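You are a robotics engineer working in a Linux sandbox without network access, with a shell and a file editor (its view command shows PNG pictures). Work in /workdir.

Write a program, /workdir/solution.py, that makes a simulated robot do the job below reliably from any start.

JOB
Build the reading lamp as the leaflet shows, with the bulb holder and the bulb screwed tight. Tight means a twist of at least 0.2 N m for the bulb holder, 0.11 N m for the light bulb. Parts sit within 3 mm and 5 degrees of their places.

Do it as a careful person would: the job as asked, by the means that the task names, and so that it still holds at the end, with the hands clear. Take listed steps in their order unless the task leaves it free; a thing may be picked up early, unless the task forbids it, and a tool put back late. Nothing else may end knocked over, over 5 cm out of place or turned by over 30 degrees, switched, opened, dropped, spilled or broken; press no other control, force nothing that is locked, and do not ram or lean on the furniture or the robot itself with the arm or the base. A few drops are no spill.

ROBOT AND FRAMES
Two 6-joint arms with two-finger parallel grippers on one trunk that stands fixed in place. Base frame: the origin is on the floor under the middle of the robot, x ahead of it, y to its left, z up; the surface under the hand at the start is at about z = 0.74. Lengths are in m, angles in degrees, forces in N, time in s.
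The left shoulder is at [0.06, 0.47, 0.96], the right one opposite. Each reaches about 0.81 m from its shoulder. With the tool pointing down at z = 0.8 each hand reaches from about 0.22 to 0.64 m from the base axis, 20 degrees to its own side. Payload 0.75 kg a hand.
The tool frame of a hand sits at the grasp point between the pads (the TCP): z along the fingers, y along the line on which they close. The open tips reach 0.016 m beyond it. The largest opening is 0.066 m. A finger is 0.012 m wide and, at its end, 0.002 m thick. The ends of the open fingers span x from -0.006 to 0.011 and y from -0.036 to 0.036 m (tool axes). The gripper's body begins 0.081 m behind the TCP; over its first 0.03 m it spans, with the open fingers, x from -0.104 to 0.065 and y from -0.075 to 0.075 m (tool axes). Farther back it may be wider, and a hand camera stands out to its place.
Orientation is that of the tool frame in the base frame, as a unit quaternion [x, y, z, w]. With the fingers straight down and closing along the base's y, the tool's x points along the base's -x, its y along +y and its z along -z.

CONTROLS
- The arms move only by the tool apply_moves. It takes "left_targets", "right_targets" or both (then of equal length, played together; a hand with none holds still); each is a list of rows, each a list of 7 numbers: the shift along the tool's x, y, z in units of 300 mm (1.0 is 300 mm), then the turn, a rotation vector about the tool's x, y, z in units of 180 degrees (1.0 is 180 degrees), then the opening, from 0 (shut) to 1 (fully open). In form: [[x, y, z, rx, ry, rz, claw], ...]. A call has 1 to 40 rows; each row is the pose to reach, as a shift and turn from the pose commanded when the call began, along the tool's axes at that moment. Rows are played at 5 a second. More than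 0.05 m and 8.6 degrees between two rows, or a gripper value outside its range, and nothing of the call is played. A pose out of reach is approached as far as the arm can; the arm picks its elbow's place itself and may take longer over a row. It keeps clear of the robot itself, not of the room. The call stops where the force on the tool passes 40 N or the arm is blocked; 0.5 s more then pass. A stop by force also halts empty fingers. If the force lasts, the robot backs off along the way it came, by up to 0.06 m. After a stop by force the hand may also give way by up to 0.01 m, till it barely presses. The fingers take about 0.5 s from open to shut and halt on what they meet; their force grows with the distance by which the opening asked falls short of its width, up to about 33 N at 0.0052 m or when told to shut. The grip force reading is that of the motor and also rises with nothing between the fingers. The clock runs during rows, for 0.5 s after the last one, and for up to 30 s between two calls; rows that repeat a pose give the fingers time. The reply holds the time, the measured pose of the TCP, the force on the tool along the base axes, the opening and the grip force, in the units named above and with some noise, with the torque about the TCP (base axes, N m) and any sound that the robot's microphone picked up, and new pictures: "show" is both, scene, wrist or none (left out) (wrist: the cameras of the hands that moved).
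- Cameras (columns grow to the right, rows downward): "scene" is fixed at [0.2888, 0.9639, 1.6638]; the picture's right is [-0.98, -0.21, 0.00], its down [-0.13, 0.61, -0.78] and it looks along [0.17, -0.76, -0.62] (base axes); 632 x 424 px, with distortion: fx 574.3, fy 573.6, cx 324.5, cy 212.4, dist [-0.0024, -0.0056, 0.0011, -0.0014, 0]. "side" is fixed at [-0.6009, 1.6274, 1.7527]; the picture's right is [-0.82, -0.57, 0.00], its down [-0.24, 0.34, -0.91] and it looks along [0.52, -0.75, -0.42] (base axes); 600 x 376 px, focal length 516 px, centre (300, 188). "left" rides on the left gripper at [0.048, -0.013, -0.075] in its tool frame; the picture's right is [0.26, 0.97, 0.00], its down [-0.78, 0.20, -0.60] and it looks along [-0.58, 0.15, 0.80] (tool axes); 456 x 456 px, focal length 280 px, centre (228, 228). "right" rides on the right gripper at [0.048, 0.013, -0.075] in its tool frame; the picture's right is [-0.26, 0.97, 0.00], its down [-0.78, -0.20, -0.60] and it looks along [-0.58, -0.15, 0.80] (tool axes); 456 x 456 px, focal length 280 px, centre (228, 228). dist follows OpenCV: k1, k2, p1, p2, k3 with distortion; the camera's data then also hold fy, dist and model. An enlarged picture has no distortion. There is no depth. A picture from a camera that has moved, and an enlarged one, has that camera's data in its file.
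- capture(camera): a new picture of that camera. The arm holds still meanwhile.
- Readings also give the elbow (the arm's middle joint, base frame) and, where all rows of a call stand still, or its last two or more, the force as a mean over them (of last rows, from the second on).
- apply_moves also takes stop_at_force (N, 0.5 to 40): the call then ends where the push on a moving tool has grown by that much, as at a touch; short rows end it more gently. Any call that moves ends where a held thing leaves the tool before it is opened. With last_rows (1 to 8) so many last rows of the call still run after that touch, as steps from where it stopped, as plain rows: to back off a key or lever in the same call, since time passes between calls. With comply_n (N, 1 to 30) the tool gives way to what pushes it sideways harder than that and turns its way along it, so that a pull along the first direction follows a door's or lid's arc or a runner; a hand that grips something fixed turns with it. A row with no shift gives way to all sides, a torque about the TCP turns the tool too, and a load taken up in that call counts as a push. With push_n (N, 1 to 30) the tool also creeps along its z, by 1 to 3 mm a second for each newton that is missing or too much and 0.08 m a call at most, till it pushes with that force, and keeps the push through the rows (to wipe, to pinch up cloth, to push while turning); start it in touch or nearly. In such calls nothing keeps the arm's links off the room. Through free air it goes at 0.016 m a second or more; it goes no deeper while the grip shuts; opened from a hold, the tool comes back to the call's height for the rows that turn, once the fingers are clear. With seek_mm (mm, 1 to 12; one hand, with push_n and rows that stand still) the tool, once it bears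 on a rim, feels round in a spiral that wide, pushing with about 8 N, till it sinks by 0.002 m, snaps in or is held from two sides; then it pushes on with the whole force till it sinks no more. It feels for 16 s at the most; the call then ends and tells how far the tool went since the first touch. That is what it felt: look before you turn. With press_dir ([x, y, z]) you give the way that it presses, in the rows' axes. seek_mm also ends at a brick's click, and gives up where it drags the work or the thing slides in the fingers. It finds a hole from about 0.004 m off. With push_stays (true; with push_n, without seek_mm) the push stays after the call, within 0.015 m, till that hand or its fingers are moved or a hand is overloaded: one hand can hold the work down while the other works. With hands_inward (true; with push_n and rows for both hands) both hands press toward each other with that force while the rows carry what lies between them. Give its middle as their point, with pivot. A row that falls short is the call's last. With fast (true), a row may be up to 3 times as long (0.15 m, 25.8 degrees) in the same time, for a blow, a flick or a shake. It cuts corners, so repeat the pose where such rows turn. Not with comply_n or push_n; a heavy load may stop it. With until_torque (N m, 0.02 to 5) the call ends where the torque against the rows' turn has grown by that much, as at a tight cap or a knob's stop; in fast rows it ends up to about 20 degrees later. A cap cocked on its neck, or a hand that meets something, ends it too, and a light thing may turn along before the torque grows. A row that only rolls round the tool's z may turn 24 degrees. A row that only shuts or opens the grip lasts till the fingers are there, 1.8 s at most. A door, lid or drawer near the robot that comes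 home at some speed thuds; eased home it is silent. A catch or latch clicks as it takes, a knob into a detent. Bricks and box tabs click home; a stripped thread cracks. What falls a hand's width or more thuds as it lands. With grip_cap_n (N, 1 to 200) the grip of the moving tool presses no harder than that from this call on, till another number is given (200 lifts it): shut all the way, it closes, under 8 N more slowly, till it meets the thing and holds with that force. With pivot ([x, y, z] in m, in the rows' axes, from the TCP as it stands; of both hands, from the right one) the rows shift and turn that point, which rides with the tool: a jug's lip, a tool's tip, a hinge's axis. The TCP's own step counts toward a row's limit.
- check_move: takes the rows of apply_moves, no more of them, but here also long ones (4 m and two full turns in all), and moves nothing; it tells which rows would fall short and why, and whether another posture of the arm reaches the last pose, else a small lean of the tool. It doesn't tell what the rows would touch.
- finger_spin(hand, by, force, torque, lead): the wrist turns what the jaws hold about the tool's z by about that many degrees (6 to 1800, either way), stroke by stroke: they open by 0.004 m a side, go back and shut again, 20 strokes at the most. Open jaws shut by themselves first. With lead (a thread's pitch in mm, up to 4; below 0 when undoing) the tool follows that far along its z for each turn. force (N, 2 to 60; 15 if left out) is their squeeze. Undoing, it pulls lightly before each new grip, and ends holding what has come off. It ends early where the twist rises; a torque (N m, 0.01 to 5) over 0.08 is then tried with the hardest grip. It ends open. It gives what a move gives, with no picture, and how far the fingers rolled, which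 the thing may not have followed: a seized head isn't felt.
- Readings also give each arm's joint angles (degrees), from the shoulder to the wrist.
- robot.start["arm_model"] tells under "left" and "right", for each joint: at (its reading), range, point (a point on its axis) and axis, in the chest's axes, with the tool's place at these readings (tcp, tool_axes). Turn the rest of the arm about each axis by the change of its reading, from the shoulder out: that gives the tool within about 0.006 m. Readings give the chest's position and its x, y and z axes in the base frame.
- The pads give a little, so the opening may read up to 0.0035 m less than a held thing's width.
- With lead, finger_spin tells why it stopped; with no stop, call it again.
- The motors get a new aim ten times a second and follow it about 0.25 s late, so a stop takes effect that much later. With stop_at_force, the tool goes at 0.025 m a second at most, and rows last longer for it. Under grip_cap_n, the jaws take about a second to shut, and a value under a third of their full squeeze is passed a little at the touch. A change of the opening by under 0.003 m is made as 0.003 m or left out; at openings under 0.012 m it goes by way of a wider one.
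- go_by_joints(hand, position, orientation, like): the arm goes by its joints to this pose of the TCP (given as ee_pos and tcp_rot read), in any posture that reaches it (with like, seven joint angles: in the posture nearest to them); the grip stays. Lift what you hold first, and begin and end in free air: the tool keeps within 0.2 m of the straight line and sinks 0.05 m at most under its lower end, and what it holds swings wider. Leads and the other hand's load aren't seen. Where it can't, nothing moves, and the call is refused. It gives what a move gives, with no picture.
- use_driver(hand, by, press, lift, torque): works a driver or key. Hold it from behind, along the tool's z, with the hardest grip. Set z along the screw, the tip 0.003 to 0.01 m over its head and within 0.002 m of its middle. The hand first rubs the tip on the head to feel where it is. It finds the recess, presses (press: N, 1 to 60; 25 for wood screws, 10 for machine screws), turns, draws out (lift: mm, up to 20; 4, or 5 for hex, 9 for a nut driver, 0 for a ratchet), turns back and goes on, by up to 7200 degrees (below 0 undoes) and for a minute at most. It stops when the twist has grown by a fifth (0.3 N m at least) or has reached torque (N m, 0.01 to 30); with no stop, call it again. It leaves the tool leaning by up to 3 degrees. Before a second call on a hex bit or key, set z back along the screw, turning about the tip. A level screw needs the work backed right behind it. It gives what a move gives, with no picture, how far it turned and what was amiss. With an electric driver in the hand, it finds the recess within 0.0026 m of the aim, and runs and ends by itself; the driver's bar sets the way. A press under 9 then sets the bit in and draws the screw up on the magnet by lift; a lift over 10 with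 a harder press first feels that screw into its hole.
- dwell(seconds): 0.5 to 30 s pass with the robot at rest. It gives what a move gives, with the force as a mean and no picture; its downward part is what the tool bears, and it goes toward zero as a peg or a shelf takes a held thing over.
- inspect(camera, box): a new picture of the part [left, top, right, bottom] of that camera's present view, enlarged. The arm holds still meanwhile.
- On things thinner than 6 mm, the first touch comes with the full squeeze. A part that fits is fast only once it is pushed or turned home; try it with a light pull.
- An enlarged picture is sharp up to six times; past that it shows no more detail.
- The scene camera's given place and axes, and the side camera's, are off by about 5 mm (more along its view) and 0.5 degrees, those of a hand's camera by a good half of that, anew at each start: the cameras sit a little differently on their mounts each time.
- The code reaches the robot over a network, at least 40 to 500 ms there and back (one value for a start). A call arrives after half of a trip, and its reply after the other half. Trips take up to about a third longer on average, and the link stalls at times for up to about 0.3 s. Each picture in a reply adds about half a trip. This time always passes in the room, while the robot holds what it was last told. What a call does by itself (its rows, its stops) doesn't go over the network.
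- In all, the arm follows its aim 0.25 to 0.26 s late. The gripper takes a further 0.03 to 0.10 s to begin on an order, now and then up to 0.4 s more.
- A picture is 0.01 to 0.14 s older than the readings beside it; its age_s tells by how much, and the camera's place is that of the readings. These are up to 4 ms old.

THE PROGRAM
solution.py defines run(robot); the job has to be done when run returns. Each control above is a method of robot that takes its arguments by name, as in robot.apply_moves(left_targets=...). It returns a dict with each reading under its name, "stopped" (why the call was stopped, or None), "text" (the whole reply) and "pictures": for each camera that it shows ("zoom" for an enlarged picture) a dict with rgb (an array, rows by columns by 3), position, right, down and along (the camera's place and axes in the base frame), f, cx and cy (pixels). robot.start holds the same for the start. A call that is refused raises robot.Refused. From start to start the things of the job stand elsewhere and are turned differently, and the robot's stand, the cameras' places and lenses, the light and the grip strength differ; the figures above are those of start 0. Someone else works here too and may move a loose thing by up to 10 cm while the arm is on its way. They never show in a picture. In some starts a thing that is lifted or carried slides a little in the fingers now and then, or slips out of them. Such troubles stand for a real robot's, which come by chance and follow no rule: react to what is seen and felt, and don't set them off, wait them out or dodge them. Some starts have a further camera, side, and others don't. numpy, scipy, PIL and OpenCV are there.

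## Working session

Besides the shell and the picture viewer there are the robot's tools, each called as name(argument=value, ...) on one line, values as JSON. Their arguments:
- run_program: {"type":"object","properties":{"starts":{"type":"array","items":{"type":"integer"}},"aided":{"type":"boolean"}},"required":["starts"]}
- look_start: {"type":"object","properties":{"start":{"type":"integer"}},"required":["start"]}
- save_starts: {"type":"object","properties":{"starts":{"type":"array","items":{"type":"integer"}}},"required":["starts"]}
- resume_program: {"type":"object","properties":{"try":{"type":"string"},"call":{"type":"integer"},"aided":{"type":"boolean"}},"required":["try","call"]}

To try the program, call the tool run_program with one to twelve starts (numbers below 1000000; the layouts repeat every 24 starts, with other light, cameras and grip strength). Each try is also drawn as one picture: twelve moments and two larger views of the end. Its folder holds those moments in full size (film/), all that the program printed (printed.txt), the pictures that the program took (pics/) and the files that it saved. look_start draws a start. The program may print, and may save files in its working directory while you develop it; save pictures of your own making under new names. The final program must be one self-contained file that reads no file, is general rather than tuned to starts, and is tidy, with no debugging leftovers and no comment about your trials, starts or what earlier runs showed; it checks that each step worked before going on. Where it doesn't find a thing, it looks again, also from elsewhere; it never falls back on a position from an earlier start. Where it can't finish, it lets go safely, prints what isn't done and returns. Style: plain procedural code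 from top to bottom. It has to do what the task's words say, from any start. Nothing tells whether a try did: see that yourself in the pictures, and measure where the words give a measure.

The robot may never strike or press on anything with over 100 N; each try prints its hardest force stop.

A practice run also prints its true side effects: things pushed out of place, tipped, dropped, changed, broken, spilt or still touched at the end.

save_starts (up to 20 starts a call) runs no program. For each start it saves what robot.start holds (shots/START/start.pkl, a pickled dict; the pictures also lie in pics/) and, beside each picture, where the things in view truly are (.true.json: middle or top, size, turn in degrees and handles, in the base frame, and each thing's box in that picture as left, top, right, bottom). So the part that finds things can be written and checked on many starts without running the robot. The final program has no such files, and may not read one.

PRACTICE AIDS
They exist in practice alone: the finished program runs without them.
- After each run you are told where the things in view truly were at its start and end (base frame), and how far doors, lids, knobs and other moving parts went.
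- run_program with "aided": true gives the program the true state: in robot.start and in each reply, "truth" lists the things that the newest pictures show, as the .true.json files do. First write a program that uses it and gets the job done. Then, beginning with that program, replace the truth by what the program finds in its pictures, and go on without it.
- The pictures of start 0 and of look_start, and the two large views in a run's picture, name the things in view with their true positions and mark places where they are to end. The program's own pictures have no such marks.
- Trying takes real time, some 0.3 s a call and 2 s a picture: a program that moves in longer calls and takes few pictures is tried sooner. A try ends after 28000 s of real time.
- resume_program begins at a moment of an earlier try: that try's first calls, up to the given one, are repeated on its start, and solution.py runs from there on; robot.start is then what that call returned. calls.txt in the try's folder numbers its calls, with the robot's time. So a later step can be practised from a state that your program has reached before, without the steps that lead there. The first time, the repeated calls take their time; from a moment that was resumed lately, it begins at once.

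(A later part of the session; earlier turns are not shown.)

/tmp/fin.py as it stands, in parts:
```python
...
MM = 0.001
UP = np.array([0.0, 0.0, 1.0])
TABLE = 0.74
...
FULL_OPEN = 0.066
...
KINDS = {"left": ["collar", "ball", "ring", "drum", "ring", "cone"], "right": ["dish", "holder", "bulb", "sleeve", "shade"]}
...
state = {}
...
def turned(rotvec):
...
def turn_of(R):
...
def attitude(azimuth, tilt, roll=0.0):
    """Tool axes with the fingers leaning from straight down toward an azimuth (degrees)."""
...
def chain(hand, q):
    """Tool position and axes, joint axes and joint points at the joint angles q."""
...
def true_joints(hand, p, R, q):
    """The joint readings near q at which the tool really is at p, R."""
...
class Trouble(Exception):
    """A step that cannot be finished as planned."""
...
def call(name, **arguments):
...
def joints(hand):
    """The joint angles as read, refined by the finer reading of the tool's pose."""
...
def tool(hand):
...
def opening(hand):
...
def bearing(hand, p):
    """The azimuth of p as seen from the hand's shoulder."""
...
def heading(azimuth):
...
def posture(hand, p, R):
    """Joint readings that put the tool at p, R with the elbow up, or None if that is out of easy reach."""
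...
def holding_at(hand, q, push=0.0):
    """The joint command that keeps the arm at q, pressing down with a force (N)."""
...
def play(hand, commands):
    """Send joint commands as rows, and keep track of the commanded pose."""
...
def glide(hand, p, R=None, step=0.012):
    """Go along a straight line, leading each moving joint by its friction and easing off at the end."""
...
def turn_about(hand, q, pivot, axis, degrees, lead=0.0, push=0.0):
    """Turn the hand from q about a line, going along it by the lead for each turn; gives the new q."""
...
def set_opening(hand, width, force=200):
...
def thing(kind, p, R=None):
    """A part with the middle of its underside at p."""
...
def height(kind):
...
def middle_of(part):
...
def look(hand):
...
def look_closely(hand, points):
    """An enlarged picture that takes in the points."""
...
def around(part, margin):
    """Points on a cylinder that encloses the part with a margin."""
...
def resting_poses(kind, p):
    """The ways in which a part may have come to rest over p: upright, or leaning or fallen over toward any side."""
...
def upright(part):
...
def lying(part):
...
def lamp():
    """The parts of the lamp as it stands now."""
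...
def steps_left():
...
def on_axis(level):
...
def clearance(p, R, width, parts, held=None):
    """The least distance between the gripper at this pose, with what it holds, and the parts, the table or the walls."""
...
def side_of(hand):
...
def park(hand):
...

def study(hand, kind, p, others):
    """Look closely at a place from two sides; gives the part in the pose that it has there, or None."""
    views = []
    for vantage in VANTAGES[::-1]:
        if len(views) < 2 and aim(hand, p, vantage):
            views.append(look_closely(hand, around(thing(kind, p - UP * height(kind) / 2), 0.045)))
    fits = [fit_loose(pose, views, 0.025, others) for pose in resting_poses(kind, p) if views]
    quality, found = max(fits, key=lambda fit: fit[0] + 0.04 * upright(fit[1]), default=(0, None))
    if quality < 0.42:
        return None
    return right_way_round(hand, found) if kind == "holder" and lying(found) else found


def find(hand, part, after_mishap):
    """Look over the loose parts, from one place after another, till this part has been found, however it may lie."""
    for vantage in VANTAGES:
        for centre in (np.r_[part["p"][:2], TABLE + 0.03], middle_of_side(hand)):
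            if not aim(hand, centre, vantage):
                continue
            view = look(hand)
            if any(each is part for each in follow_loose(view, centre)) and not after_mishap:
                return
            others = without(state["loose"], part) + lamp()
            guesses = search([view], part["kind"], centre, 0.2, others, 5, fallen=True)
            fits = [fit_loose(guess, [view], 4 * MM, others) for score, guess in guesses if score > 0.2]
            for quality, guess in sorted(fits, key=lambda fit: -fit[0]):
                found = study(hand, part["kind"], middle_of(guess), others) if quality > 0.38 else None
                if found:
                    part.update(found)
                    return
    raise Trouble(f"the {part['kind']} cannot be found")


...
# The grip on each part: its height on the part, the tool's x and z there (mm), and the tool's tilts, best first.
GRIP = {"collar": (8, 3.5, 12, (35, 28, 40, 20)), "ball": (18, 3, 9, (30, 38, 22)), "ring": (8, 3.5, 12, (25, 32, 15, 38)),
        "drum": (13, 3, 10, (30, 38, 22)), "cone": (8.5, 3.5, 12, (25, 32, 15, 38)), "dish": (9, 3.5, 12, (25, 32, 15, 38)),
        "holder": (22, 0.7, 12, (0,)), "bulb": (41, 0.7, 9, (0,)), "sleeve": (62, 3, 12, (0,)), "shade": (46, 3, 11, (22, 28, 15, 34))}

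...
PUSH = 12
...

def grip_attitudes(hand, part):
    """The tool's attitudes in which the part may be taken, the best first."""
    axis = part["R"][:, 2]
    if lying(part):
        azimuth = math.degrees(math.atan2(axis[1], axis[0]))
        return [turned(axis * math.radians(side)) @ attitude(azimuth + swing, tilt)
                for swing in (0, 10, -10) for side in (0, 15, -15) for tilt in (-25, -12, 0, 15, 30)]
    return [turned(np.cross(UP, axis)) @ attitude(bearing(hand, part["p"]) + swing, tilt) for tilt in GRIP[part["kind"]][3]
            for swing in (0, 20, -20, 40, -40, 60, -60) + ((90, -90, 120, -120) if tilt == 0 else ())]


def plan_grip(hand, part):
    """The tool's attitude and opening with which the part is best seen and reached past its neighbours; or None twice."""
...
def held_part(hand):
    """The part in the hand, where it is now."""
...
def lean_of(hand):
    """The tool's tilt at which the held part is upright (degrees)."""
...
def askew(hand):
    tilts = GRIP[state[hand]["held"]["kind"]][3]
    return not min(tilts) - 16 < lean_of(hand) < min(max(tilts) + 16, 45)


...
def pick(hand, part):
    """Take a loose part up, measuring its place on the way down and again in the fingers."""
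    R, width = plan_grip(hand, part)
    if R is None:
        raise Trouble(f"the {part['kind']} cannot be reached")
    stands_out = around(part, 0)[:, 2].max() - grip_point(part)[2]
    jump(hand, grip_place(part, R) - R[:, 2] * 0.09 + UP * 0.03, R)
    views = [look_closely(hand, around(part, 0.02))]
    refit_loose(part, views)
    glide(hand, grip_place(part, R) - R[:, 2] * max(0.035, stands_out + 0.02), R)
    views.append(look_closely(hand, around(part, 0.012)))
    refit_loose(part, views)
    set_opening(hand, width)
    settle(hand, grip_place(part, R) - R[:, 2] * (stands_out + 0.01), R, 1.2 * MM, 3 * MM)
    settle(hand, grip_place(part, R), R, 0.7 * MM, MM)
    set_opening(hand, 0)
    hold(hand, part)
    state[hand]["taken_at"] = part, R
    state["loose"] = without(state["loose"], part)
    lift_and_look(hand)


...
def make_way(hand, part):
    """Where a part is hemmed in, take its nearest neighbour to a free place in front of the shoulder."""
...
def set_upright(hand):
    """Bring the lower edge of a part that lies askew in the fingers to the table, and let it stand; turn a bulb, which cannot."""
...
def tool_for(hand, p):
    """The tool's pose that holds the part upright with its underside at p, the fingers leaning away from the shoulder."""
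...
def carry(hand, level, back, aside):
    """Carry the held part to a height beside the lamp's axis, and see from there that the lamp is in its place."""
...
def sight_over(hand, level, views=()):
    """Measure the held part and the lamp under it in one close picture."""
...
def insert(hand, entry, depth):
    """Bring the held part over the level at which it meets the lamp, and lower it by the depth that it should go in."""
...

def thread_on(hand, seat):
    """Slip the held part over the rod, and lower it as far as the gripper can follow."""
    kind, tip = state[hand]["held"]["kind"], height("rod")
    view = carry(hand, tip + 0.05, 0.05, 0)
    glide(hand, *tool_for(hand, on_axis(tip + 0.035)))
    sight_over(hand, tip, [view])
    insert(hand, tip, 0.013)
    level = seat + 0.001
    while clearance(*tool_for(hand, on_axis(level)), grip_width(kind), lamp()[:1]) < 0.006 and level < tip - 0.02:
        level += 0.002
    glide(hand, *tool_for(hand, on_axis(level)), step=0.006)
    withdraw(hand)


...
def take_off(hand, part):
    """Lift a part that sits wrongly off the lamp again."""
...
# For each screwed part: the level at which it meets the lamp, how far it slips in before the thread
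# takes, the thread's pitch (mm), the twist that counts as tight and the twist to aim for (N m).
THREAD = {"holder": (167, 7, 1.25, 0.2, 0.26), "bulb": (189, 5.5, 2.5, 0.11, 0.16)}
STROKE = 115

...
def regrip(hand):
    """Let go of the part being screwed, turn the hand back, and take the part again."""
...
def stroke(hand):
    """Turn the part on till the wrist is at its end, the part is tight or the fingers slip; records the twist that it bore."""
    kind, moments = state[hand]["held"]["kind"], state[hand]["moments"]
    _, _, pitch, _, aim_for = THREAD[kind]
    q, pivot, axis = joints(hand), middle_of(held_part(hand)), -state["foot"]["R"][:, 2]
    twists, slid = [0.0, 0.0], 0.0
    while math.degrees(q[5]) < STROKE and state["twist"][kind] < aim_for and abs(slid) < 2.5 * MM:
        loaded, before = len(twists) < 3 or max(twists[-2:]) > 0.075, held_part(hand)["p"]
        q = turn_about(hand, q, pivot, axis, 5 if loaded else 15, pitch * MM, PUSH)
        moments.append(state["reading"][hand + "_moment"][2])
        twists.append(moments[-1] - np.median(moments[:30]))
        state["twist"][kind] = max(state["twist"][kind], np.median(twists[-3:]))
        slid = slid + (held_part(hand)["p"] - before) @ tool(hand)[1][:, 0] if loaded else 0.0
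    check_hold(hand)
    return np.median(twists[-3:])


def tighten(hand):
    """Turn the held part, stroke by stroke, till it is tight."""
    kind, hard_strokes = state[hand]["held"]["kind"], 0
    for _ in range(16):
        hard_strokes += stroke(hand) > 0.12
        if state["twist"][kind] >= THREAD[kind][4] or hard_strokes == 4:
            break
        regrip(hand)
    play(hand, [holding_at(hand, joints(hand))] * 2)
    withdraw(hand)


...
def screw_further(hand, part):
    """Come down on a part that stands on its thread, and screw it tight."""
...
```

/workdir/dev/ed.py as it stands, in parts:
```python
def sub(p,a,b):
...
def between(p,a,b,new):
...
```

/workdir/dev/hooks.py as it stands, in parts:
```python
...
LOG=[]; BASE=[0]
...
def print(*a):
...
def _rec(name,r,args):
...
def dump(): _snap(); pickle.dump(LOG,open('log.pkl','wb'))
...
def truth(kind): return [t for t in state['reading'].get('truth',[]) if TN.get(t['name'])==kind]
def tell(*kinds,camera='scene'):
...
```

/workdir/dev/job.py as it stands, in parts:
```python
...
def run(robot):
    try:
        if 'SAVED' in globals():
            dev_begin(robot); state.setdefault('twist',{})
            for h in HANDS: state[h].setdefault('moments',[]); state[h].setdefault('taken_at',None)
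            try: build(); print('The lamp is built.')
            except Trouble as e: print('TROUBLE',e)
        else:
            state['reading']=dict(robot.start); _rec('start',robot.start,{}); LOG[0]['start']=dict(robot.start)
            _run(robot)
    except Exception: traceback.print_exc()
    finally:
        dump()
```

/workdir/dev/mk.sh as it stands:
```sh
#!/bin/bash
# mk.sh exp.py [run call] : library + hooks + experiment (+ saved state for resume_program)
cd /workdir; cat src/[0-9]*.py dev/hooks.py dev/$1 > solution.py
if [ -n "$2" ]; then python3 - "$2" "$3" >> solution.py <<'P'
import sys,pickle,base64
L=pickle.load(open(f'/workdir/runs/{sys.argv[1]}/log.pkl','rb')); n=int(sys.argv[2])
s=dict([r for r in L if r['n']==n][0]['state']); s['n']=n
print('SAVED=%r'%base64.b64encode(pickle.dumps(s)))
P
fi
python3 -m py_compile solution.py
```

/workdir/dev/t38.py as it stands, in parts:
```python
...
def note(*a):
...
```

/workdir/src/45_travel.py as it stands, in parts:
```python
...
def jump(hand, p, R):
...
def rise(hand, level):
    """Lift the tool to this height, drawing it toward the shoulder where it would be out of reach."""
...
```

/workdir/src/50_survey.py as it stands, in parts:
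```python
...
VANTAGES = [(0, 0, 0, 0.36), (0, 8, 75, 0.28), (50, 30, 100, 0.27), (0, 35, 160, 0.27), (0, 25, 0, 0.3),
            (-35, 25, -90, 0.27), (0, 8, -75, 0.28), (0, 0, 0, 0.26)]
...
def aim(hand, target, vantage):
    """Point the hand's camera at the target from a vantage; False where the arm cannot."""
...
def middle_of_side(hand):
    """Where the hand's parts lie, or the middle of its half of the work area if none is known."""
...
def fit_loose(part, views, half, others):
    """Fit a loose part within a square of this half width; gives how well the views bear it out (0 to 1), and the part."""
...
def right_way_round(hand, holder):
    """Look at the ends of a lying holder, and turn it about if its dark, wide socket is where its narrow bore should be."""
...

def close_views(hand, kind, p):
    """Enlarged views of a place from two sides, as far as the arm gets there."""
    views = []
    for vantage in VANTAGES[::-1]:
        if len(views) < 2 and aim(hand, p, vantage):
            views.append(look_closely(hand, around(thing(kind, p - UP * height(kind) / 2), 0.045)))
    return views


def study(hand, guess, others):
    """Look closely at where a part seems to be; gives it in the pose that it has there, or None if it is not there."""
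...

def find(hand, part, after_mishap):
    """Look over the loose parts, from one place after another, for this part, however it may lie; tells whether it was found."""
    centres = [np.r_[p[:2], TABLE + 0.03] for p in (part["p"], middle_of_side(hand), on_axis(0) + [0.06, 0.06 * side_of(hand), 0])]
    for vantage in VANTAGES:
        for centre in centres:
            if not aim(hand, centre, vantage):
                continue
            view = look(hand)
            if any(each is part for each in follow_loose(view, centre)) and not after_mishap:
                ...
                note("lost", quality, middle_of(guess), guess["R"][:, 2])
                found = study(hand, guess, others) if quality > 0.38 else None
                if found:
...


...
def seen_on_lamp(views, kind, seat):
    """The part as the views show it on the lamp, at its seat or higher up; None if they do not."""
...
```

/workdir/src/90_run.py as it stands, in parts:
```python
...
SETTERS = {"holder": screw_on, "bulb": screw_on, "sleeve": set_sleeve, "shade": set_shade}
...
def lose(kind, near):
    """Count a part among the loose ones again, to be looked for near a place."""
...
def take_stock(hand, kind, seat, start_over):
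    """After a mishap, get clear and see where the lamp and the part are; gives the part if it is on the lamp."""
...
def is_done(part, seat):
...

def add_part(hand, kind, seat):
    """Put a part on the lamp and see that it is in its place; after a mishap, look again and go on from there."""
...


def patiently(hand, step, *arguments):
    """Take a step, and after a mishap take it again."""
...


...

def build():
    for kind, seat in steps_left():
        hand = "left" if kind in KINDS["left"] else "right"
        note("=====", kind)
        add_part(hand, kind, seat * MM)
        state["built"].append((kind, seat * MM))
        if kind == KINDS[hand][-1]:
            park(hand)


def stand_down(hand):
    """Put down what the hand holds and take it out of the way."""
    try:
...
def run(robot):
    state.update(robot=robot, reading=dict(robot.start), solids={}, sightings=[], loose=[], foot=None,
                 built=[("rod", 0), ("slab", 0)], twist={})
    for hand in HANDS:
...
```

```bash
cd /workdir/dev && python3 - <<'E'
from ed import *
between('50_survey.py','def close_views(hand','def find(hand','''def study(hand, kind, p, others):
    """Look closely at a place from two sides; gives the part in the pose that it has there, or None."""
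    views = []
    for vantage in VANTAGES[::-1]:
        if len(views) < 2 and aim(hand, p, vantage):
            views.append(look_closely(hand, around(thing(kind, p - UP * height(kind) / 2), 0.045)))
    fits = [fit_loose(pose, views, 0.025, others) for pose in resting_poses(kind, p) if views]
    note("studied", kind, [(round(a, 2), b["R"][:, 2].round(2)) for a, b in sorted(fits, key=lambda fit: -fit[0])[:4]], fits and fits[0][0])
    quality, found = max(fits, key=lambda fit: fit[0] + 0.04 * upright(fit[1]), default=(0, None))
    if quality < 0.42:
        return None
    return right_way_round(hand, found) if kind == "holder" and lying(found) else found


''')
sub('50_survey.py','study(hand, guess, others) if','study(hand, part["kind"], middle_of(guess), others) if')
sub('50_survey.py','''    centres = [np.r_[p[:2], TABLE + 0.03] for p in (part["p"], middle_of_side(hand), on_axis(0) + [0.06, 0.06 * side_of(hand), 0])]
    for vantage in VANTAGES:
        for centre in centres:
''','''    beside_lamp = on_axis(0) + [0.1, 0.1 * side_of(hand), 0]
    for vantage in VANTAGES:
        for centre in [np.r_[p[:2], TABLE + 0.03] for p in (part["p"], middle_of_side(hand), beside_lamp)]:
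''')
sub('50_survey.py','"""Look over the loose parts, from one place after another, for this part, however it may lie; tells whether it was found."""',
 '"""Look for a loose part, however it may lie, from one place after another; tells whether it was found."""')
# ---- tilts
sub('60_handling.py','''"collar": (8, 3.5, 12, (35, 28, 40, 20)), "ball": (18, 3, 9, (30, 38, 22)), "ring": (8, 3.5, 12, (25, 32, 15, 38)),
        "drum": (13, 3, 10, (30, 38, 22)), "cone": (8.5, 3.5, 12, (25, 32, 15, 38)), "dish": (9, 3.5, 12, (25, 32, 15, 38)),
''','''"collar": (8, 3.5, 12, (35, 28, 40, 20, 8)), "ball": (18, 3, 9, (30, 38, 22, 8)), "ring": (8, 3.5, 12, (25, 32, 15, 38, 5)),
        "drum": (13, 3, 10, (30, 38, 22, 8)), "cone": (8.5, 3.5, 12, (25, 32, 15, 38, 5)), "dish": (9, 3.5, 12, (25, 32, 15, 38, 5)),
''')
sub('60_handling.py','''def grip_attitudes(hand, part):''','''def reaches_lamp(hand, tilt):
    return posture(hand, on_axis(0.22), attitude(bearing(hand, on_axis(0)), tilt)) is not None


def grip_attitudes(hand, part):''')
sub('60_handling.py','''    return [turned(np.cross(UP, axis)) @ attitude(bearing(hand, part["p"]) + swing, tilt) for tilt in GRIP[part["kind"]][3]
''','''    tilts = [tilt for tilt in GRIP[part["kind"]][3] if reaches_lamp(hand, tilt)]
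    return [turned(np.cross(UP, axis)) @ attitude(bearing(hand, part["p"]) + swing, tilt) for tilt in tilts
''')
sub('60_handling.py','''    return not min(tilts) - 16 < lean_of(hand) < min(max(tilts) + 16, 45)''',
'''    return not (-16 < lean_of(hand) < min(max(tilts) + 16, 45) and reaches_lamp(hand, lean_of(hand)))''')
sub('60_handling.py','''    R, width = plan_grip(hand, part)
    if R is None:''','''    R, width = plan_grip(hand, part)
    if R is None:''')
# ---- thread_on stops before the wrist is straight
between('70_build.py','def thread_on(','    glide(hand, *tool_for(hand, on_axis(level)), step=0.006)','''def can_follow(hand, level):
    """Whether the gripper can take the held part down the rod to this level, with its wrist still bent."""
    p, R = tool_for(hand, on_axis(level))
    return clearance(p, R, opening(hand), lamp()[:1]) > 0.006 and true_joints(hand, p, R, joints(hand))[4] > 0.15


def thread_on(hand, seat):
    """Slip the held part over the rod, and lower it as far as the gripper can follow."""
    tip = height("rod")
    view = carry(hand, tip + 0.05, 0.05, 0)
    glide(hand, *tool_for(hand, on_axis(tip + 0.035)))
    sight_over(hand, tip, [view])
    insert(hand, tip, 0.013)
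    level = seat + 0.001
    while level < tip - 0.02 and not can_follow(hand, level):
        level += 0.002
''')
sub('70_build.py','''# takes, the thread's pitch (mm), the twist that counts as tight and the twist to aim for (N m).
THREAD = {"holder": (167, 7, 1.25, 0.2, 0.26), "bulb": (189, 5.5, 2.5, 0.11, 0.16)}
STROKE = 115''','''# takes, the thread's pitch (mm), and the twist that counts as tight (N m).
THREAD = {"holder": (167, 7, 1.25, 0.2), "bulb": (189, 5.5, 2.5, 0.11)}
TWIST = 0.26  # aimed for with both: the holder bears the bulb's twist too, and so is proved tight once more
STROKE = 115''')
sub('70_build.py','''    _, _, pitch, _, aim_for = THREAD[kind]
''','')
sub('70_build.py','state["twist"][kind] < aim_for','state["twist"][kind] < TWIST')
sub('70_build.py','5 if loaded else 15, pitch * MM, PUSH)','5 if loaded else 15, THREAD[kind][2] * MM, PUSH)')
sub('70_build.py','state["twist"][kind] >= THREAD[kind][4] or','state["twist"][kind] >= TWIST or')
# ---- the hand at work
between('90_run.py','def add_part(','def patiently(','''def work_with(hand):
    """Make this the hand at work, with the other one out of its way."""
    if state["at_work"] != hand:
        park(state["at_work"])
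        state["at_work"] = hand


def fetch(kind, after_mishap):
    """Find a part and pick it up. The left hand takes the beads, the right one the rest and what the left cannot get at."""
    part = next((part for part in state["loose"] if part["kind"] == kind), None)
    if part is None:
        raise Trouble(f"the {kind} has not been seen")
    for hand in HANDS if kind in KINDS["left"] else ["right"]:
        work_with(hand)
        if find(hand, part, after_mishap):
            make_way(hand, part)
            if plan_grip(hand, part)[0] is not None:
                return pick(hand, part)
    raise Trouble(f"the {kind} cannot be found within reach")


def add_part(kind, seat):
    """Put a part on the lamp and see that it is in its place; after a mishap, look again and go on from there."""
    for attempt in range(10):
        try:
            mounted = take_stock(state["at_work"], kind, seat, attempt % 3 == 0) if attempt else None
            if is_done(mounted, seat):
                return
            if not mounted and not state[state["at_work"]]["held"]:
                fetch(kind, attempt > 0)
            hand = state["at_work"]
            if mounted and kind in THREAD:
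                screw_further(hand, mounted)
            else:
                if mounted:
                    take_off(hand, mounted)
                if askew(hand):
                    set_upright(hand)
                SETTERS.get(kind, thread_on)(hand, seat)
            if is_done(seen_on_lamp([look(hand)], kind, seat), seat):
                return
        except Trouble as trouble:
            print(f"Looking again, as {trouble}.")
    raise Trouble(f"the {kind} could not be put in its place")


''')
between('90_run.py','def build():','def stand_down(','''def build():
    for kind, seat in steps_left():
        note("=====", kind)
        add_part(kind, seat * MM)
        state["built"].append((kind, seat * MM))
    park(state["at_work"])


''')
sub('90_run.py','twist={})','twist={}, at_work="left")')
E
python3 final.py /tmp/fin.py; grep -n "def askew" -A4 ../src/60_handling.py
```

```text
unused top: set()
unused in screw_on {'_seat'}
lines 1721 longest 141
100:def askew(hand):
101-    tilts = GRIP[state[hand]["held"]["kind"]][3]
102-    return not (-16 < lean_of(hand) < min(max(tilts) + 16, 45) and reaches_lamp(hand, lean_of(hand)))
103-
104-
```

```bash
cd /workdir/dev && sed -i "s/state.setdefault('twist',{})/state.setdefault('twist',{}); state.setdefault('at_work','left')/" job.py && cat > e35.py <<'E'
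# recovery practice within the whole job: the fingers are opened on purpose on the way to the lamp; some beads are left to the right hand
NOW={'plan':None}
_carry=carry
def brief(kind):
    call('capture',camera='scene'); return [(t['centre'],t['tilt']) for t in truth(kind)]
def carry(hand,level,back,aside):
    if NOW['plan'] is None:
        NOW['rng']=rng=np.random.default_rng(int(state['foot']['p'][0]*1e7))
        b=rng.permutation(6); NOW['plan']={int(b[0]):'right',int(b[1]):'right'} if FORCED else {}
        NOW['plan'].update({int(b[2]):'drop',int(rng.integers(6,11)):'drop'})
    i=len(state['built'])-2; mode=NOW['plan'].pop(i,None); kind=state[hand]['held']['kind']
    if mode is None: return _carry(hand,level,back,aside)
    az=bearing(hand,state['foot']['p'])
    p,R=tool_for(hand,on_axis(level)-heading(az)*back+heading(az+90*side_of(hand))*aside)
    rise(hand,tool(hand)[0][2]+0.87-held_part(hand)['p'][2])
    if mode=='right':
        R=attitude(-55,lean_of(hand)); p=np.array([0.43,-0.07,TABLE+0.004])-R@state[hand]['held']['p']
        jump(hand,p+UP*0.1,R); glide(hand,p,R); set_opening(hand,FULL_OPEN); NOW['blind']=i
    else:
        a=joints(hand); b=posture(hand,p,R); n=18; k=int(NOW['rng'].integers(2,15))
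        p0,R0=state[hand]['command']; poses=[chain(hand,holding_at(hand,a+(b-a)*j/n))[:2] for j in range(1,k+3)]
        rows=[np.r_[R0.T@(p-p0)/.3,turn_of(R0.T@R)/np.pi,float(j>=k)].tolist() for j,(p,R) in enumerate(poses)]
        call('apply_moves',**{hand+'_targets':rows}); state[hand]['command']=poses[-1]; state[hand]['opening']=1.0
    call('dwell',seconds=3); note('DROP',mode,kind,brief(kind))
    lose(kind,tool(hand)[0]); state[hand]['held']=None
    raise Trouble('practice '+mode+' '+kind)
FORCED=True
_find=find
def find(hand,part,after):
    if hand=='left' and NOW.get('blind')==len(state['built'])-2 and part['p'][1]<0.05: return False
    r=_find(hand,part,after); NOW['misses']=0 if r else NOW.get('misses',0)+1
    if NOW['misses']>=3: print('LOST',part['kind'],brief(part['kind'])); raise SystemExit
    return r
_withdraw=withdraw
def withdraw(hand):
    if state[hand]['held']['kind']=='bulb' and state['twist'].get('bulb',0)>0.2 and not NOW.get('stripped'):
        NOW['stripped']=True; regrip(hand); q,pivot,axis=joints(hand),middle_of(held_part(hand)),-state['foot']['R'][:,2]; m=[]
        for i in range(10):
            q=turn_about(hand,q,pivot,axis,5,0,PUSH); m.append(state['reading'][hand+'_moment'][2]-np.median(state[hand]['moments'][:30]))
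            if 'heard' in state['reading']['text']: note('HEARD',state['reading']['text'][-80:])
        note('STRIP',np.round(m,2)); play(hand,[holding_at(hand,joints(hand))]*2)
    _withdraw(hand)
_back_off=back_off
def back_off(hand):
    kind=steps_left()[0][0] if steps_left() else 'shade'
    note('MISHAP',kind,'held' if state[hand]['held'] else 'empty',opening(hand),tool(hand)[0],'t',state['reading']['t'])
    _back_off(hand); tell(kind)
_run=run
def run(robot):
    try:
        state['reading']=dict(robot.start); _rec('start',robot.start,{}); LOG[0]['start']=dict(robot.start)
        _run(robot)
    except SystemExit: pass
    except Exception: traceback.print_exc()
    finally: dump()
E
./mk.sh e35.py; cp -r ../src ../src_v8
```

```text
(no output)
```

run_program(starts=[143,144,145,146,147,148,149,150], aided=true)

```text
start 143: the program ran to its end; ended at 1715 s after 954 calls; force stops 0; side effects: none; picture: runs/049_start143/film.png
truly, at the start (base frame, m): lamp foot middle [0.546, -0.112, 0.823], turned -91.0 degrees; brass collar middle [0.557, 0.201, 0.752], turned -12.0 degrees; cherry ball middle [0.674, 0.268, 0.764], turned -12.0 degrees; brass ring middle [0.46, 0.221, 0.751], turned -12.0 degrees; marble drum middle [0.655, 0.18, 0.758], turned -12.0 degrees; brass ring middle [0.576, 0.289, 0.751], turned -12.0 degrees; cherry cone middle [0.478, 0.31, 0.76], turned -12.0 degrees; brass dish middle [0.453, -0.316, 0.753], turned 4.0 degrees; opal sleeve middle [0.533, -0.31, 0.794], turned 4.0 degrees; lamp shade middle [0.649, -0.352, 0.775], turned 4.0 degrees; bulb holder middle [0.534, -0.41, 0.763], turned 4.0 degrees; light bulb middle [0.47, -0.415, 0.779], turned 4.0 degrees; grey bead tray middle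 [0.567, 0.245, 0.747], turned -102.0 degrees; grey shade tray middle [0.571, -0.358, 0.752], turned -86.0 degrees
truly, at the end (base frame, m): lamp foot middle [0.308, -0.096, 0.823], turned -64.0 degrees; brass collar middle [0.307, -0.096, 0.776], turned -57.0 degrees; cherry ball middle [0.308, -0.096, 0.8], turned -72.0 degrees; brass ring middle [0.308, -0.096, 0.823], turned -58.0 degrees; marble drum middle [0.307, -0.095, 0.84], turned 84.0 degrees; brass ring middle [0.307, -0.095, 0.858], turned -34.0 degrees; cherry cone middle [0.307, -0.095, 0.877], turned -75.0 degrees; brass dish middle [0.308, -0.095, 0.898], turned 18.0 degrees; opal sleeve middle [0.308, -0.095, 0.943], turned 42.0 degrees; lamp shade middle [0.307, -0.095, 0.991], turned 49.0 degrees; bulb holder middle [0.308, -0.096, 0.912], turned 20.0 degrees; light bulb middle [0.308, -0.096, 0.945], turned 106.0 degrees; divider middle [0.385, 0.543, 0.784], turned -90.0 degrees; spindle middle [0.495, 0.54, 0.796], turned 0.0 degrees; spindle middle [0.495, 0.59, 0.796], turned 0.0 degrees; grey shade tray middle [0.571, -0.358, 0.752], turned -86.0 degrees
Looking again, as practice right collar.
Looking again, as the right arm stopped in row 6 (right hand): the held thing left the tool; the commanded pos
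Looking again, as practice right ring.
Looking again, as practice drop drum.
Looking again, as practice drop bulb.
The lamp is built: the holder bore a twist of 0.27 N m, the bulb 0.29 N m.

start 144: the program ran to its end; ended at 5781 s after 1606 calls; force stops 0; side effects: none; picture: runs/049_start144/film.png
truly, at the start (base frame, m): lamp foot middle [0.544, -0.106, 0.823], turned -114.0 degrees; brass collar middle [0.542, 0.194, 0.752], turned -7.0 degrees; cherry ball middle [0.653, 0.271, 0.764], turned -7.0 degrees; brass ring middle [0.443, 0.206, 0.751], turned -7.0 degrees; marble drum middle [0.642, 0.182, 0.758], turned -7.0 degrees; brass ring middle [0.553, 0.283, 0.751], turned -7.0 degrees; cherry cone middle [0.454, 0.295, 0.76], turned -7.0 degrees; brass dish middle [0.457, -0.321, 0.753], turned 3.0 degrees; opal sleeve middle [0.537, -0.317, 0.794], turned 3.0 degrees; lamp shade middle [0.652, -0.362, 0.775], turned 3.0 degrees; bulb holder middle [0.537, -0.417, 0.763], turned 3.0 degrees; light bulb middle [0.472, -0.42, 0.779], turned 3.0 degrees; grey shade tray middle [0.574, -0.366, 0.752], turned -87.0 degrees; grey bead tray middle [0.548, 0.239, 0.747], turned -97.0 degrees
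truly, at the end (base frame, m): lamp foot middle [0.301, -0.084, 0.823], turned -91.0 degrees; brass collar middle [0.301, -0.084, 0.776], turned -43.0 degrees; cherry ball middle [0.301, -0.084, 0.8], turned -52.0 degrees; brass ring middle [0.301, -0.084, 0.823], turned -39.0 degrees; marble drum middle [0.301, -0.084, 0.84], turned -47.0 degrees; brass ring middle [0.326, -0.048, 0.775], turned -41.0 degrees; cherry cone middle [0.454, 0.295, 0.76], turned -7.0 degrees; brass dish middle [0.457, -0.321, 0.753], turned 3.0 degrees; opal sleeve middle [0.537, -0.317, 0.794], turned 3.0 degrees; lamp shade middle [0.652, -0.362, 0.775], turned 3.0 degrees; bulb holder middle [0.537, -0.417, 0.763], turned 3.0 degrees; light bulb middle [0.472, -0.42, 0.779], turned 3.0 degrees; divider middle [0.385, 0.543, 0.784], turned -90.0 degrees; brass finial middle [0.275, 0.53, 0.754], turned 0.0 degrees; divider middle [0.385, 0.591, 0.784], turned -90.0 degrees; brass finial middle [0.275, 0.58, 0.754], turned 0.0 degrees
Looking again, as practice right ring.
Looking again, as practice drop ring.
Looking again, as the ring cannot be found within reach.
Looking again, as the ring cannot be found within reach.
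Looking again, as the ring cannot be found within reach.
Looking again, as the ring cannot be found within reach.
Looking again, as the ring cannot be found within reach.
Looking again, as the ring cannot be found within reach.
Looking again, as the ring cannot be found within reach.
Looking again, as the ring cannot be found within reach.
Looking again, as the ring cannot be found within reach.
Stopped, as the ring could not be put in its place. Not done: ring, cone, dish, holder, bulb, sleeve, shade.

start 145: the program ran to its end; ended at 1154 s after 537 calls; force stops 0; side effects: none; picture: runs/049_start145/film.png
truly, at the start (base frame, m): lamp foot middle [0.549, -0.116, 0.823], turned -97.0 degrees; brass collar middle [0.548, 0.183, 0.752], turned -7.0 degrees; cherry ball middle [0.658, 0.261, 0.764], turned -7.0 degrees; brass ring middle [0.449, 0.195, 0.751], turned -7.0 degrees; marble drum middle [0.647, 0.171, 0.758], turned -7.0 degrees; brass ring middle [0.559, 0.273, 0.751], turned -7.0 degrees; cherry cone middle [0.46, 0.285, 0.76], turned -7.0 degrees; brass dish middle [0.458, -0.332, 0.753], turned 2.0 degrees; opal sleeve middle [0.538, -0.328, 0.794], turned 2.0 degrees; lamp shade middle [0.653, -0.374, 0.775], turned 2.0 degrees; bulb holder middle [0.537, -0.429, 0.763], turned 2.0 degrees; light bulb middle [0.472, -0.431, 0.779], turned 2.0 degrees; grey bead tray middle [0.554, 0.228, 0.747], turned -97.0 degrees; grey shade tray middle [0.575, -0.377, 0.752], turned -88.0 degrees
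truly, at the end (base frame, m): lamp foot middle [0.293, -0.081, 0.823], turned -71.0 degrees; brass collar middle [0.293, -0.081, 0.776], turned -44.0 degrees; cherry ball middle [0.293, -0.082, 0.8], turned -30.0 degrees; brass ring middle [0.293, -0.081, 0.858], turned -15.0 degrees; marble drum middle [0.293, -0.081, 0.84], turned -48.0 degrees; brass ring middle [0.293, -0.082, 0.823], turned -53.0 degrees; cherry cone middle [0.293, -0.081, 0.877], turned -9.0 degrees; brass dish middle [0.36, -0.154, 0.747], turned 29.0 degrees; opal sleeve middle [0.538, -0.328, 0.794], turned 2.0 degrees; lamp shade middle [0.653, -0.374, 0.775], turned 2.0 degrees; bulb holder middle [0.537, -0.429, 0.763], turned 2.0 degrees; light bulb middle [0.472, -0.431, 0.779], turned 2.0 degrees; divider middle [0.385, 0.543, 0.784], turned -90.0 degrees; brass finial middle [0.275, 0.53, 0.754], turned 0.0 degrees; divider middle [0.385, 0.591, 0.784], turned -90.0 degrees; brass finial middle [0.275, 0.58, 0.754], turned 0.0 degrees
Looking again, as practice right ball.
Looking again, as practice right ring.
Looking again, as practice drop cone.
Looking again, as practice drop dish.
Looking again, as the dish cannot be found within reach.
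Looking again, as the dish cannot be found within reach.
Looking again, as the dish cannot be found within reach.
Looking again, as the dish cannot be found within reach.
Looking again, as the dish cannot be found within reach.
Looking again, as the dish cannot be found within reach.
Looking again, as the dish cannot be found within reach.
Looking again, as the dish cannot be found within reach.
Looking again, as the dish cannot be found within reach.
Stopped, as the dish could not be put in its place. Not done: dish, holder, bulb, sleeve, shade.

start 146: the program ran to its end; ended at 1646 s after 929 calls; force stops 0; side effects: none; picture: runs/049_start146/film.png
truly, at the start (base frame, m): lamp foot middle [0.551, -0.087, 0.823], turned -96.0 degrees; brass collar middle [0.565, 0.197, 0.752], turned -7.0 degrees; cherry ball middle [0.675, 0.275, 0.764], turned -7.0 degrees; brass ring middle [0.466, 0.209, 0.751], turned -7.0 degrees; marble drum middle [0.665, 0.185, 0.758], turned -7.0 degrees; brass ring middle [0.576, 0.287, 0.751], turned -7.0 degrees; cherry cone middle [0.477, 0.298, 0.76], turned -7.0 degrees; brass dish middle [0.449, -0.293, 0.753], turned 5.0 degrees; opal sleeve middle [0.529, -0.285, 0.794], turned 5.0 degrees; lamp shade middle [0.646, -0.325, 0.775], turned 5.0 degrees; bulb holder middle [0.533, -0.385, 0.763], turned 5.0 degrees; light bulb middle [0.468, -0.391, 0.779], turned 5.0 degrees; grey shade tray middle [0.568, -0.332, 0.752], turned -85.0 degrees; grey bead tray middle [0.571, 0.242, 0.747], turned -97.0 degrees
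truly, at the end (base frame, m): lamp foot middle [0.29, -0.086, 0.823], turned -76.0 degrees; brass collar middle [0.29, -0.085, 0.776], turned -43.0 degrees; cherry ball middle [0.29, -0.086, 0.8], turned -37.0 degrees; brass ring middle [0.291, -0.086, 0.858], turned -31.0 degrees; marble drum middle [0.29, -0.086, 0.84], turned -62.0 degrees; brass ring middle [0.29, -0.086, 0.823], turned -65.0 degrees; cherry cone middle [0.29, -0.086, 0.877], turned -68.0 degrees; brass dish middle [0.291, -0.086, 0.898], turned 18.0 degrees; opal sleeve middle [0.291, -0.086, 0.943], turned 43.0 degrees; lamp shade middle [0.291, -0.086, 0.991], turned 50.0 degrees; bulb holder middle [0.29, -0.086, 0.912], turned 13.0 degrees; light bulb middle [0.29, -0.086, 0.944], turned 22.0 degrees; grey shade tray middle [0.568, -0.332, 0.752], turned -85.0 degrees
Looking again, as practice drop collar.
Looking again, as practice right ball.
Looking again, as practice right ring.
Looking again, as practice drop dish.
The lamp is built: the holder bore a twist of 0.30 N m, the bulb 0.29 N m.

start 147: the program ran to its end; ended at 1806 s after 902 calls; force stops 0; side effects: none; picture: runs/049_start147/film.png
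truly, at the start (base frame, m): lamp foot middle [0.57, -0.053, 0.823], turned -69.0 degrees; brass collar middle [0.586, 0.193, 0.752], turned 11.0 degrees; cherry ball middle [0.667, 0.3, 0.764], turned 11.0 degrees; brass ring middle [0.488, 0.174, 0.751], turned 11.0 degrees; marble drum middle [0.684, 0.212, 0.758], turned 11.0 degrees; brass ring middle [0.569, 0.281, 0.751], turned 11.0 degrees; cherry cone middle [0.471, 0.262, 0.76], turned 11.0 degrees; brass dish middle [0.464, -0.316, 0.753], turned -4.0 degrees; opal sleeve middle [0.543, -0.321, 0.794], turned -4.0 degrees; lamp shade middle [0.653, -0.378, 0.775], turned -4.0 degrees; bulb holder middle [0.532, -0.42, 0.763], turned -4.0 degrees; light bulb middle [0.467, -0.416, 0.779], turned -4.0 degrees; grey bead tray middle [0.577, 0.237, 0.747], turned -79.0 degrees; grey shade tray middle [0.575, -0.373, 0.752], turned -94.0 degrees
truly, at the end (base frame, m): lamp foot middle [0.294, -0.091, 0.823], turned -44.0 degrees; brass collar middle [0.294, -0.091, 0.776], turned -73.0 degrees; cherry ball middle [0.294, -0.09, 0.8], turned -48.0 degrees; brass ring middle [0.293, -0.091, 0.858], turned -20.0 degrees; marble drum middle [0.294, -0.091, 0.84], turned -47.0 degrees; brass ring middle [0.293, -0.091, 0.823], turned -47.0 degrees; cherry cone middle [0.294, -0.091, 0.877], turned -19.0 degrees; brass dish middle [0.294, -0.091, 0.898], turned 10.0 degrees; opal sleeve middle [0.293, -0.091, 0.943], turned 37.0 degrees; lamp shade middle [0.293, -0.091, 0.991], turned 51.0 degrees; bulb holder middle [0.294, -0.091, 0.912], turned -8.0 degrees; light bulb middle [0.294, -0.091, 0.944], turned -11.0 degrees; divider middle [0.385, 0.543, 0.784], turned -90.0 degrees; brass finial middle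 [0.275, 0.53, 0.754], turned 0.0 degrees; divider middle [0.385, 0.591, 0.784], turned -90.0 degrees; spindle middle [0.495, 0.54, 0.796], turned 0.0 degrees
Looking again, as practice drop collar.
Looking again, as the ring is no longer where it was seen.
Looking again, as practice right ring.
Looking again, as practice right cone.
Looking again, as practice drop shade.
The lamp is built: the holder bore a twist of 0.31 N m, the bulb 0.28 N m.

start 148: the program ran to its end; ended at 1652 s after 957 calls; force stops 0; side effects: none; picture: runs/049_start148/film.png
truly, at the start (base frame, m): lamp foot middle [0.565, -0.093, 0.823], turned -104.0 degrees; brass collar middle [0.569, 0.21, 0.752], turned -5.0 degrees; cherry ball middle [0.676, 0.291, 0.764], turned -5.0 degrees; brass ring middle [0.469, 0.218, 0.751], turned -5.0 degrees; marble drum middle [0.668, 0.202, 0.758], turned -5.0 degrees; brass ring middle [0.576, 0.3, 0.751], turned -5.0 degrees; cherry cone middle [0.476, 0.308, 0.76], turned -5.0 degrees; brass dish middle [0.451, -0.34, 0.753], turned 9.0 degrees; opal sleeve middle [0.53, -0.328, 0.794], turned 9.0 degrees; lamp shade middle [0.65, -0.359, 0.775], turned 9.0 degrees; bulb holder middle [0.541, -0.427, 0.763], turned 9.0 degrees; light bulb middle [0.477, -0.437, 0.779], turned 9.0 degrees; grey bead tray middle [0.572, 0.255, 0.747], turned -95.0 degrees
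truly, at the end (base frame, m): lamp foot middle [0.288, -0.087, 0.823], turned -84.0 degrees; brass collar middle [0.288, -0.088, 0.776], turned -45.0 degrees; cherry ball middle [0.288, -0.088, 0.8], turned -62.0 degrees; brass ring middle [0.288, -0.088, 0.823], turned -48.0 degrees; marble drum middle [0.288, -0.088, 0.84], turned 59.0 degrees; brass ring middle [0.288, -0.088, 0.858], turned -65.0 degrees; cherry cone middle [0.288, -0.088, 0.877], turned -63.0 degrees; brass dish middle [0.288, -0.088, 0.898], turned 33.0 degrees; opal sleeve middle [0.288, -0.088, 0.943], turned 51.0 degrees; lamp shade middle [0.287, -0.088, 0.991], turned 57.0 degrees; light bulb middle [0.288, -0.087, 0.944], turned -90.0 degrees; divider middle [0.385, 0.543, 0.784], turned -90.0 degrees; brass finial middle [0.275, 0.53, 0.754], turned 0.0 degrees; divider middle [0.385, 0.591, 0.784], turned -90.0 degrees; brass finial middle [0.275, 0.58, 0.754], turned 0.0 degrees; spindle middle [0.495, 0.54, 0.796], turned 0.0 degrees
Looking again, as practice right collar.
Looking again, as the collar is no longer where it was seen.
Looking again, as practice drop drum.
Looking again, as practice right cone.
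Looking again, as practice drop bulb.
The lamp is built: the holder bore a twist of 0.32 N m, the bulb 0.28 N m.

start 149: the program ran to its end; ended at 1653 s after 890 calls; force stops 0; side effects: none; picture: runs/049_start149/film.png
truly, at the start (base frame, m): lamp foot middle [0.553, -0.064, 0.823], turned -89.0 degrees; brass collar middle [0.568, 0.174, 0.752], turned -1.0 degrees; cherry ball middle [0.669, 0.262, 0.764], turned -1.0 degrees; brass ring middle [0.468, 0.176, 0.751], turned -1.0 degrees; marble drum middle [0.668, 0.172, 0.758], turned -1.0 degrees; brass ring middle [0.569, 0.264, 0.751], turned -1.0 degrees; cherry cone middle [0.469, 0.266, 0.76], turned -1.0 degrees; brass dish middle [0.453, -0.317, 0.753], turned 2.0 degrees; opal sleeve middle [0.533, -0.314, 0.794], turned 2.0 degrees; lamp shade middle [0.648, -0.361, 0.775], turned 2.0 degrees; bulb holder middle [0.532, -0.415, 0.763], turned 2.0 degrees; light bulb middle [0.467, -0.417, 0.779], turned 2.0 degrees; grey bead tray middle [0.568, 0.219, 0.747], turned -91.0 degrees; grey shade tray middle [0.57, -0.363, 0.752], turned -88.0 degrees; divider middle [0.385, 0.543, 0.784], turned -90.0 degrees; spindle middle [0.495, 0.54, 0.796], turned 0.0 degrees
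truly, at the end (base frame, m): lamp foot middle [0.308, -0.102, 0.823], turned -79.0 degrees; brass collar middle [0.308, -0.101, 0.776], turned -68.0 degrees; cherry ball middle [0.308, -0.102, 0.8], turned -37.0 degrees; brass ring middle [0.308, -0.102, 0.823], turned -42.0 degrees; marble drum middle [0.308, -0.101, 0.84], turned -55.0 degrees; brass ring middle [0.308, -0.102, 0.858], turned -61.0 degrees; cherry cone middle [0.308, -0.102, 0.877], turned 1.0 degrees; brass dish middle [0.308, -0.102, 0.898], turned 16.0 degrees; opal sleeve middle [0.308, -0.101, 0.943], turned 40.0 degrees; lamp shade middle [0.307, -0.101, 0.991], turned 47.0 degrees; bulb holder middle [0.308, -0.102, 0.912], turned 2.0 degrees; light bulb middle [0.308, -0.102, 0.944], turned 6.0 degrees; divider middle [0.385, 0.543, 0.784], turned -90.0 degrees; brass finial middle [0.275, 0.53, 0.754], turned 0.0 degrees; divider middle [0.385, 0.591, 0.784], turned -90.0 degrees; spindle middle [0.495, 0.54, 0.796], turned 0.0 degrees
Looking again, as practice drop collar.
Looking again, as practice right ball.
Looking again, as practice right cone.
Looking again, as practice drop holder.
The lamp is built: the holder bore a twist of 0.26 N m, the bulb 0.36 N m.

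start 150: the program ran to its end; ended at 1666 s after 944 calls; force stops 0; side effects: none; picture: runs/049_start150/film.png
truly, at the start (base frame, m): lamp foot middle [0.545, -0.053, 0.823], turned -85.0 degrees; brass collar middle [0.573, 0.194, 0.752], turned 3.0 degrees; cherry ball middle [0.668, 0.29, 0.764], turned 3.0 degrees; brass ring middle [0.474, 0.189, 0.751], turned 3.0 degrees; marble drum middle [0.673, 0.2, 0.758], turned 3.0 degrees; brass ring middle [0.568, 0.284, 0.751], turned 3.0 degrees; cherry cone middle [0.469, 0.278, 0.76], turned 3.0 degrees; brass dish middle [0.458, -0.311, 0.753], turned -2.0 degrees; opal sleeve middle [0.538, -0.313, 0.794], turned -2.0 degrees; lamp shade middle [0.65, -0.366, 0.775], turned -2.0 degrees; bulb holder middle [0.53, -0.413, 0.763], turned -2.0 degrees; light bulb middle [0.466, -0.411, 0.779], turned -2.0 degrees; grey bead tray middle [0.571, 0.239, 0.747], turned -87.0 degrees; grey shade tray middle [0.572, -0.364, 0.752], turned -92.0 degrees
truly, at the end (base frame, m): lamp foot middle [0.291, -0.097, 0.823], turned -65.0 degrees; brass collar middle [0.29, -0.097, 0.776], turned -35.0 degrees; cherry ball middle [0.29, -0.097, 0.8], turned -50.0 degrees; brass ring middle [0.291, -0.097, 0.823], turned -33.0 degrees; marble drum middle [0.291, -0.097, 0.84], turned -47.0 degrees; brass ring middle [0.291, -0.097, 0.858], turned -64.0 degrees; cherry cone middle [0.291, -0.097, 0.877], turned -48.0 degrees; brass dish middle [0.291, -0.097, 0.898], turned 38.0 degrees; opal sleeve middle [0.291, -0.097, 0.943], turned 114.0 degrees; lamp shade middle [0.291, -0.097, 0.991], turned 48.0 degrees; bulb holder middle [0.291, -0.097, 0.912], turned 2.0 degrees; light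 bulb middle [0.291, -0.097, 0.944], turned -3.0 degrees; divider middle [0.385, 0.543, 0.784], turned -90.0 degrees; brass finial middle [0.275, 0.53, 0.754], turned 0.0 degrees; divider middle [0.385, 0.591, 0.784], turned -90.0 degrees; spindle middle [0.495, 0.54, 0.796], turned 0.0 degrees
Looking again, as practice right collar.
Looking again, as practice drop ring.
Looking again, as practice right cone.
Looking again, as practice drop sleeve.
The lamp is built: the holder bore a twist of 0.27 N m, the bulb 0.27 N m.
```

```bash
cd /workdir
grep -h -E "STRIP|HEARD" runs/049_start*/notes.txt | sed 's/  */ /g' | cut -c1-120; for d in runs/049_start*; do grep -B1 "screwed bulb" $d/notes.txt | grep stroke | sed -E 's/.*stroke \[([^]]*)\] ([^ ]*) .*/\1/' | awk '{s="";for(i=(NF>7?NF-6:1);i<=NF;i++)s=s" "$i; print s}'; done; grep -A12 "DROP drop ring" runs/049_start144/notes.txt | sed 's/  */ /g' | cut -c1-170 | grep -v TRUE;  grep -A10 "DROP drop dish" runs/049_start145/notes.txt | sed 's/  */ /g' | cut -c1-170 | grep -v TRUE
```

```text
 #862 STRIP [0.26 0.23 0.33 0.3 0.37 0.38 0.45 0.41 0.43 0.33]
 #844 STRIP [0.36 0.46 0.45 0.48 0.42 0.44 0.42 0.4 0.4 0.42]
 #790 STRIP [0.31 0.36 0.42 0.43 0.34 0.45 0.53 0.57 0.52 0.7 ]
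 #860 STRIP [0.16 0.4 0.4 0.46 0.5 0.53 0.54 0.49 0.54 0.53]
 #802 STRIP [0.45 0.47 0.52 0.6 0.67 0.73 0.63 0.55 0.61 0.56]
 #800 STRIP [0.35 0.44 0.48 0.52 0.58 0.56 0.66 0.27 0.71 0.75]
 0.16 0.2 0.24 0.29 0.34
 0.02 0.04 0.12 0.16 0.25 0.29 0.34
 0.05 0.18 0.2 0.18 0.28 0.28
 0.14 0.16 0.22 0.29 0.28
 -0.03 0.06 0.21 0.22 0.36 0.37
 0.09 0.14 0.22 0.27 0.35
 #277 DROP drop ring [([0.301, -0.084, 0.823], 0), ([0.326, -0.048, 0.775], 0)]
 #277 PRINT Looking again, as practice drop ring.
 #277 MISHAP ring empty 0.0659 [ 0.3011 -0.0538 0.9485] t 570.1
 #283 found ring [ 0.3011 -0.0538 0.746 ] [ 0.3279 -0.0609 0.746 ] 0.6823
 #292 found ring [ 0.3279 -0.0609 0.746 ] [ 0.319 -0.0627 0.746 ] 0.6778
 #292 lost 0.3752 [ 0.4446 -0.2888 0.7535] [-0.1164 -0.276 0.9541]
 #295 found ring [ 0.319 -0.0627 0.746 ] [ 0.3158 -0.0774 0.746 ] 0.556
 #298 found ring [ 0.3158 -0.0774 0.746 ] [ 0.315 -0.0685 0.746 ] 0.5902
 #301 found ring [ 0.315 -0.0685 0.746 ] [ 0.3328 -0.0649 0.746 ] 0.5665
 #304 found ring [ 0.3328 -0.0649 0.746 ] [ 0.3289 -0.0776 0.746 ] 0.5363
 #310 found ring [ 0.3289 -0.0776 0.746 ] [ 0.32 -0.0615 0.746 ] 0.6402
 #419 DROP drop dish [([0.36, -0.154, 0.747], 0)]
 #419 PRINT Looking again, as practice drop dish.
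 #419 MISHAP dish empty 0.066 [ 0.3182 -0.1594 0.9506] t 903.2
 #425 found dish [ 0.3182 -0.1594 0.746 ] [ 0.3546 -0.1526 0.746 ] 0.6643
 #425 lost 0.6095 [ 0.3544 -0.1551 0.7565] [-0.3031 -0.1102 0.9466]
 #431 studied dish [(0.61, array([ 0.01, -0.02, 1. ])), (0.61, array([ 0.01, -0.02, 1. ])), (0.61, array([ 0.01, -0.02, 1. ])), (0.61, array([ 0.01, -0.02, 1. ]))] 0.6037
 #431 PRINT Looking again, as the dish cannot be found within reach.
 #431 MISHAP dish empty 0.066 [ 0.3489 -0.2105 0.9383] t 925.7
 #437 lost 0.6155 [ 0.3548 -0.155 0.7573] [-0.236 -0.1028 0.9663]
```

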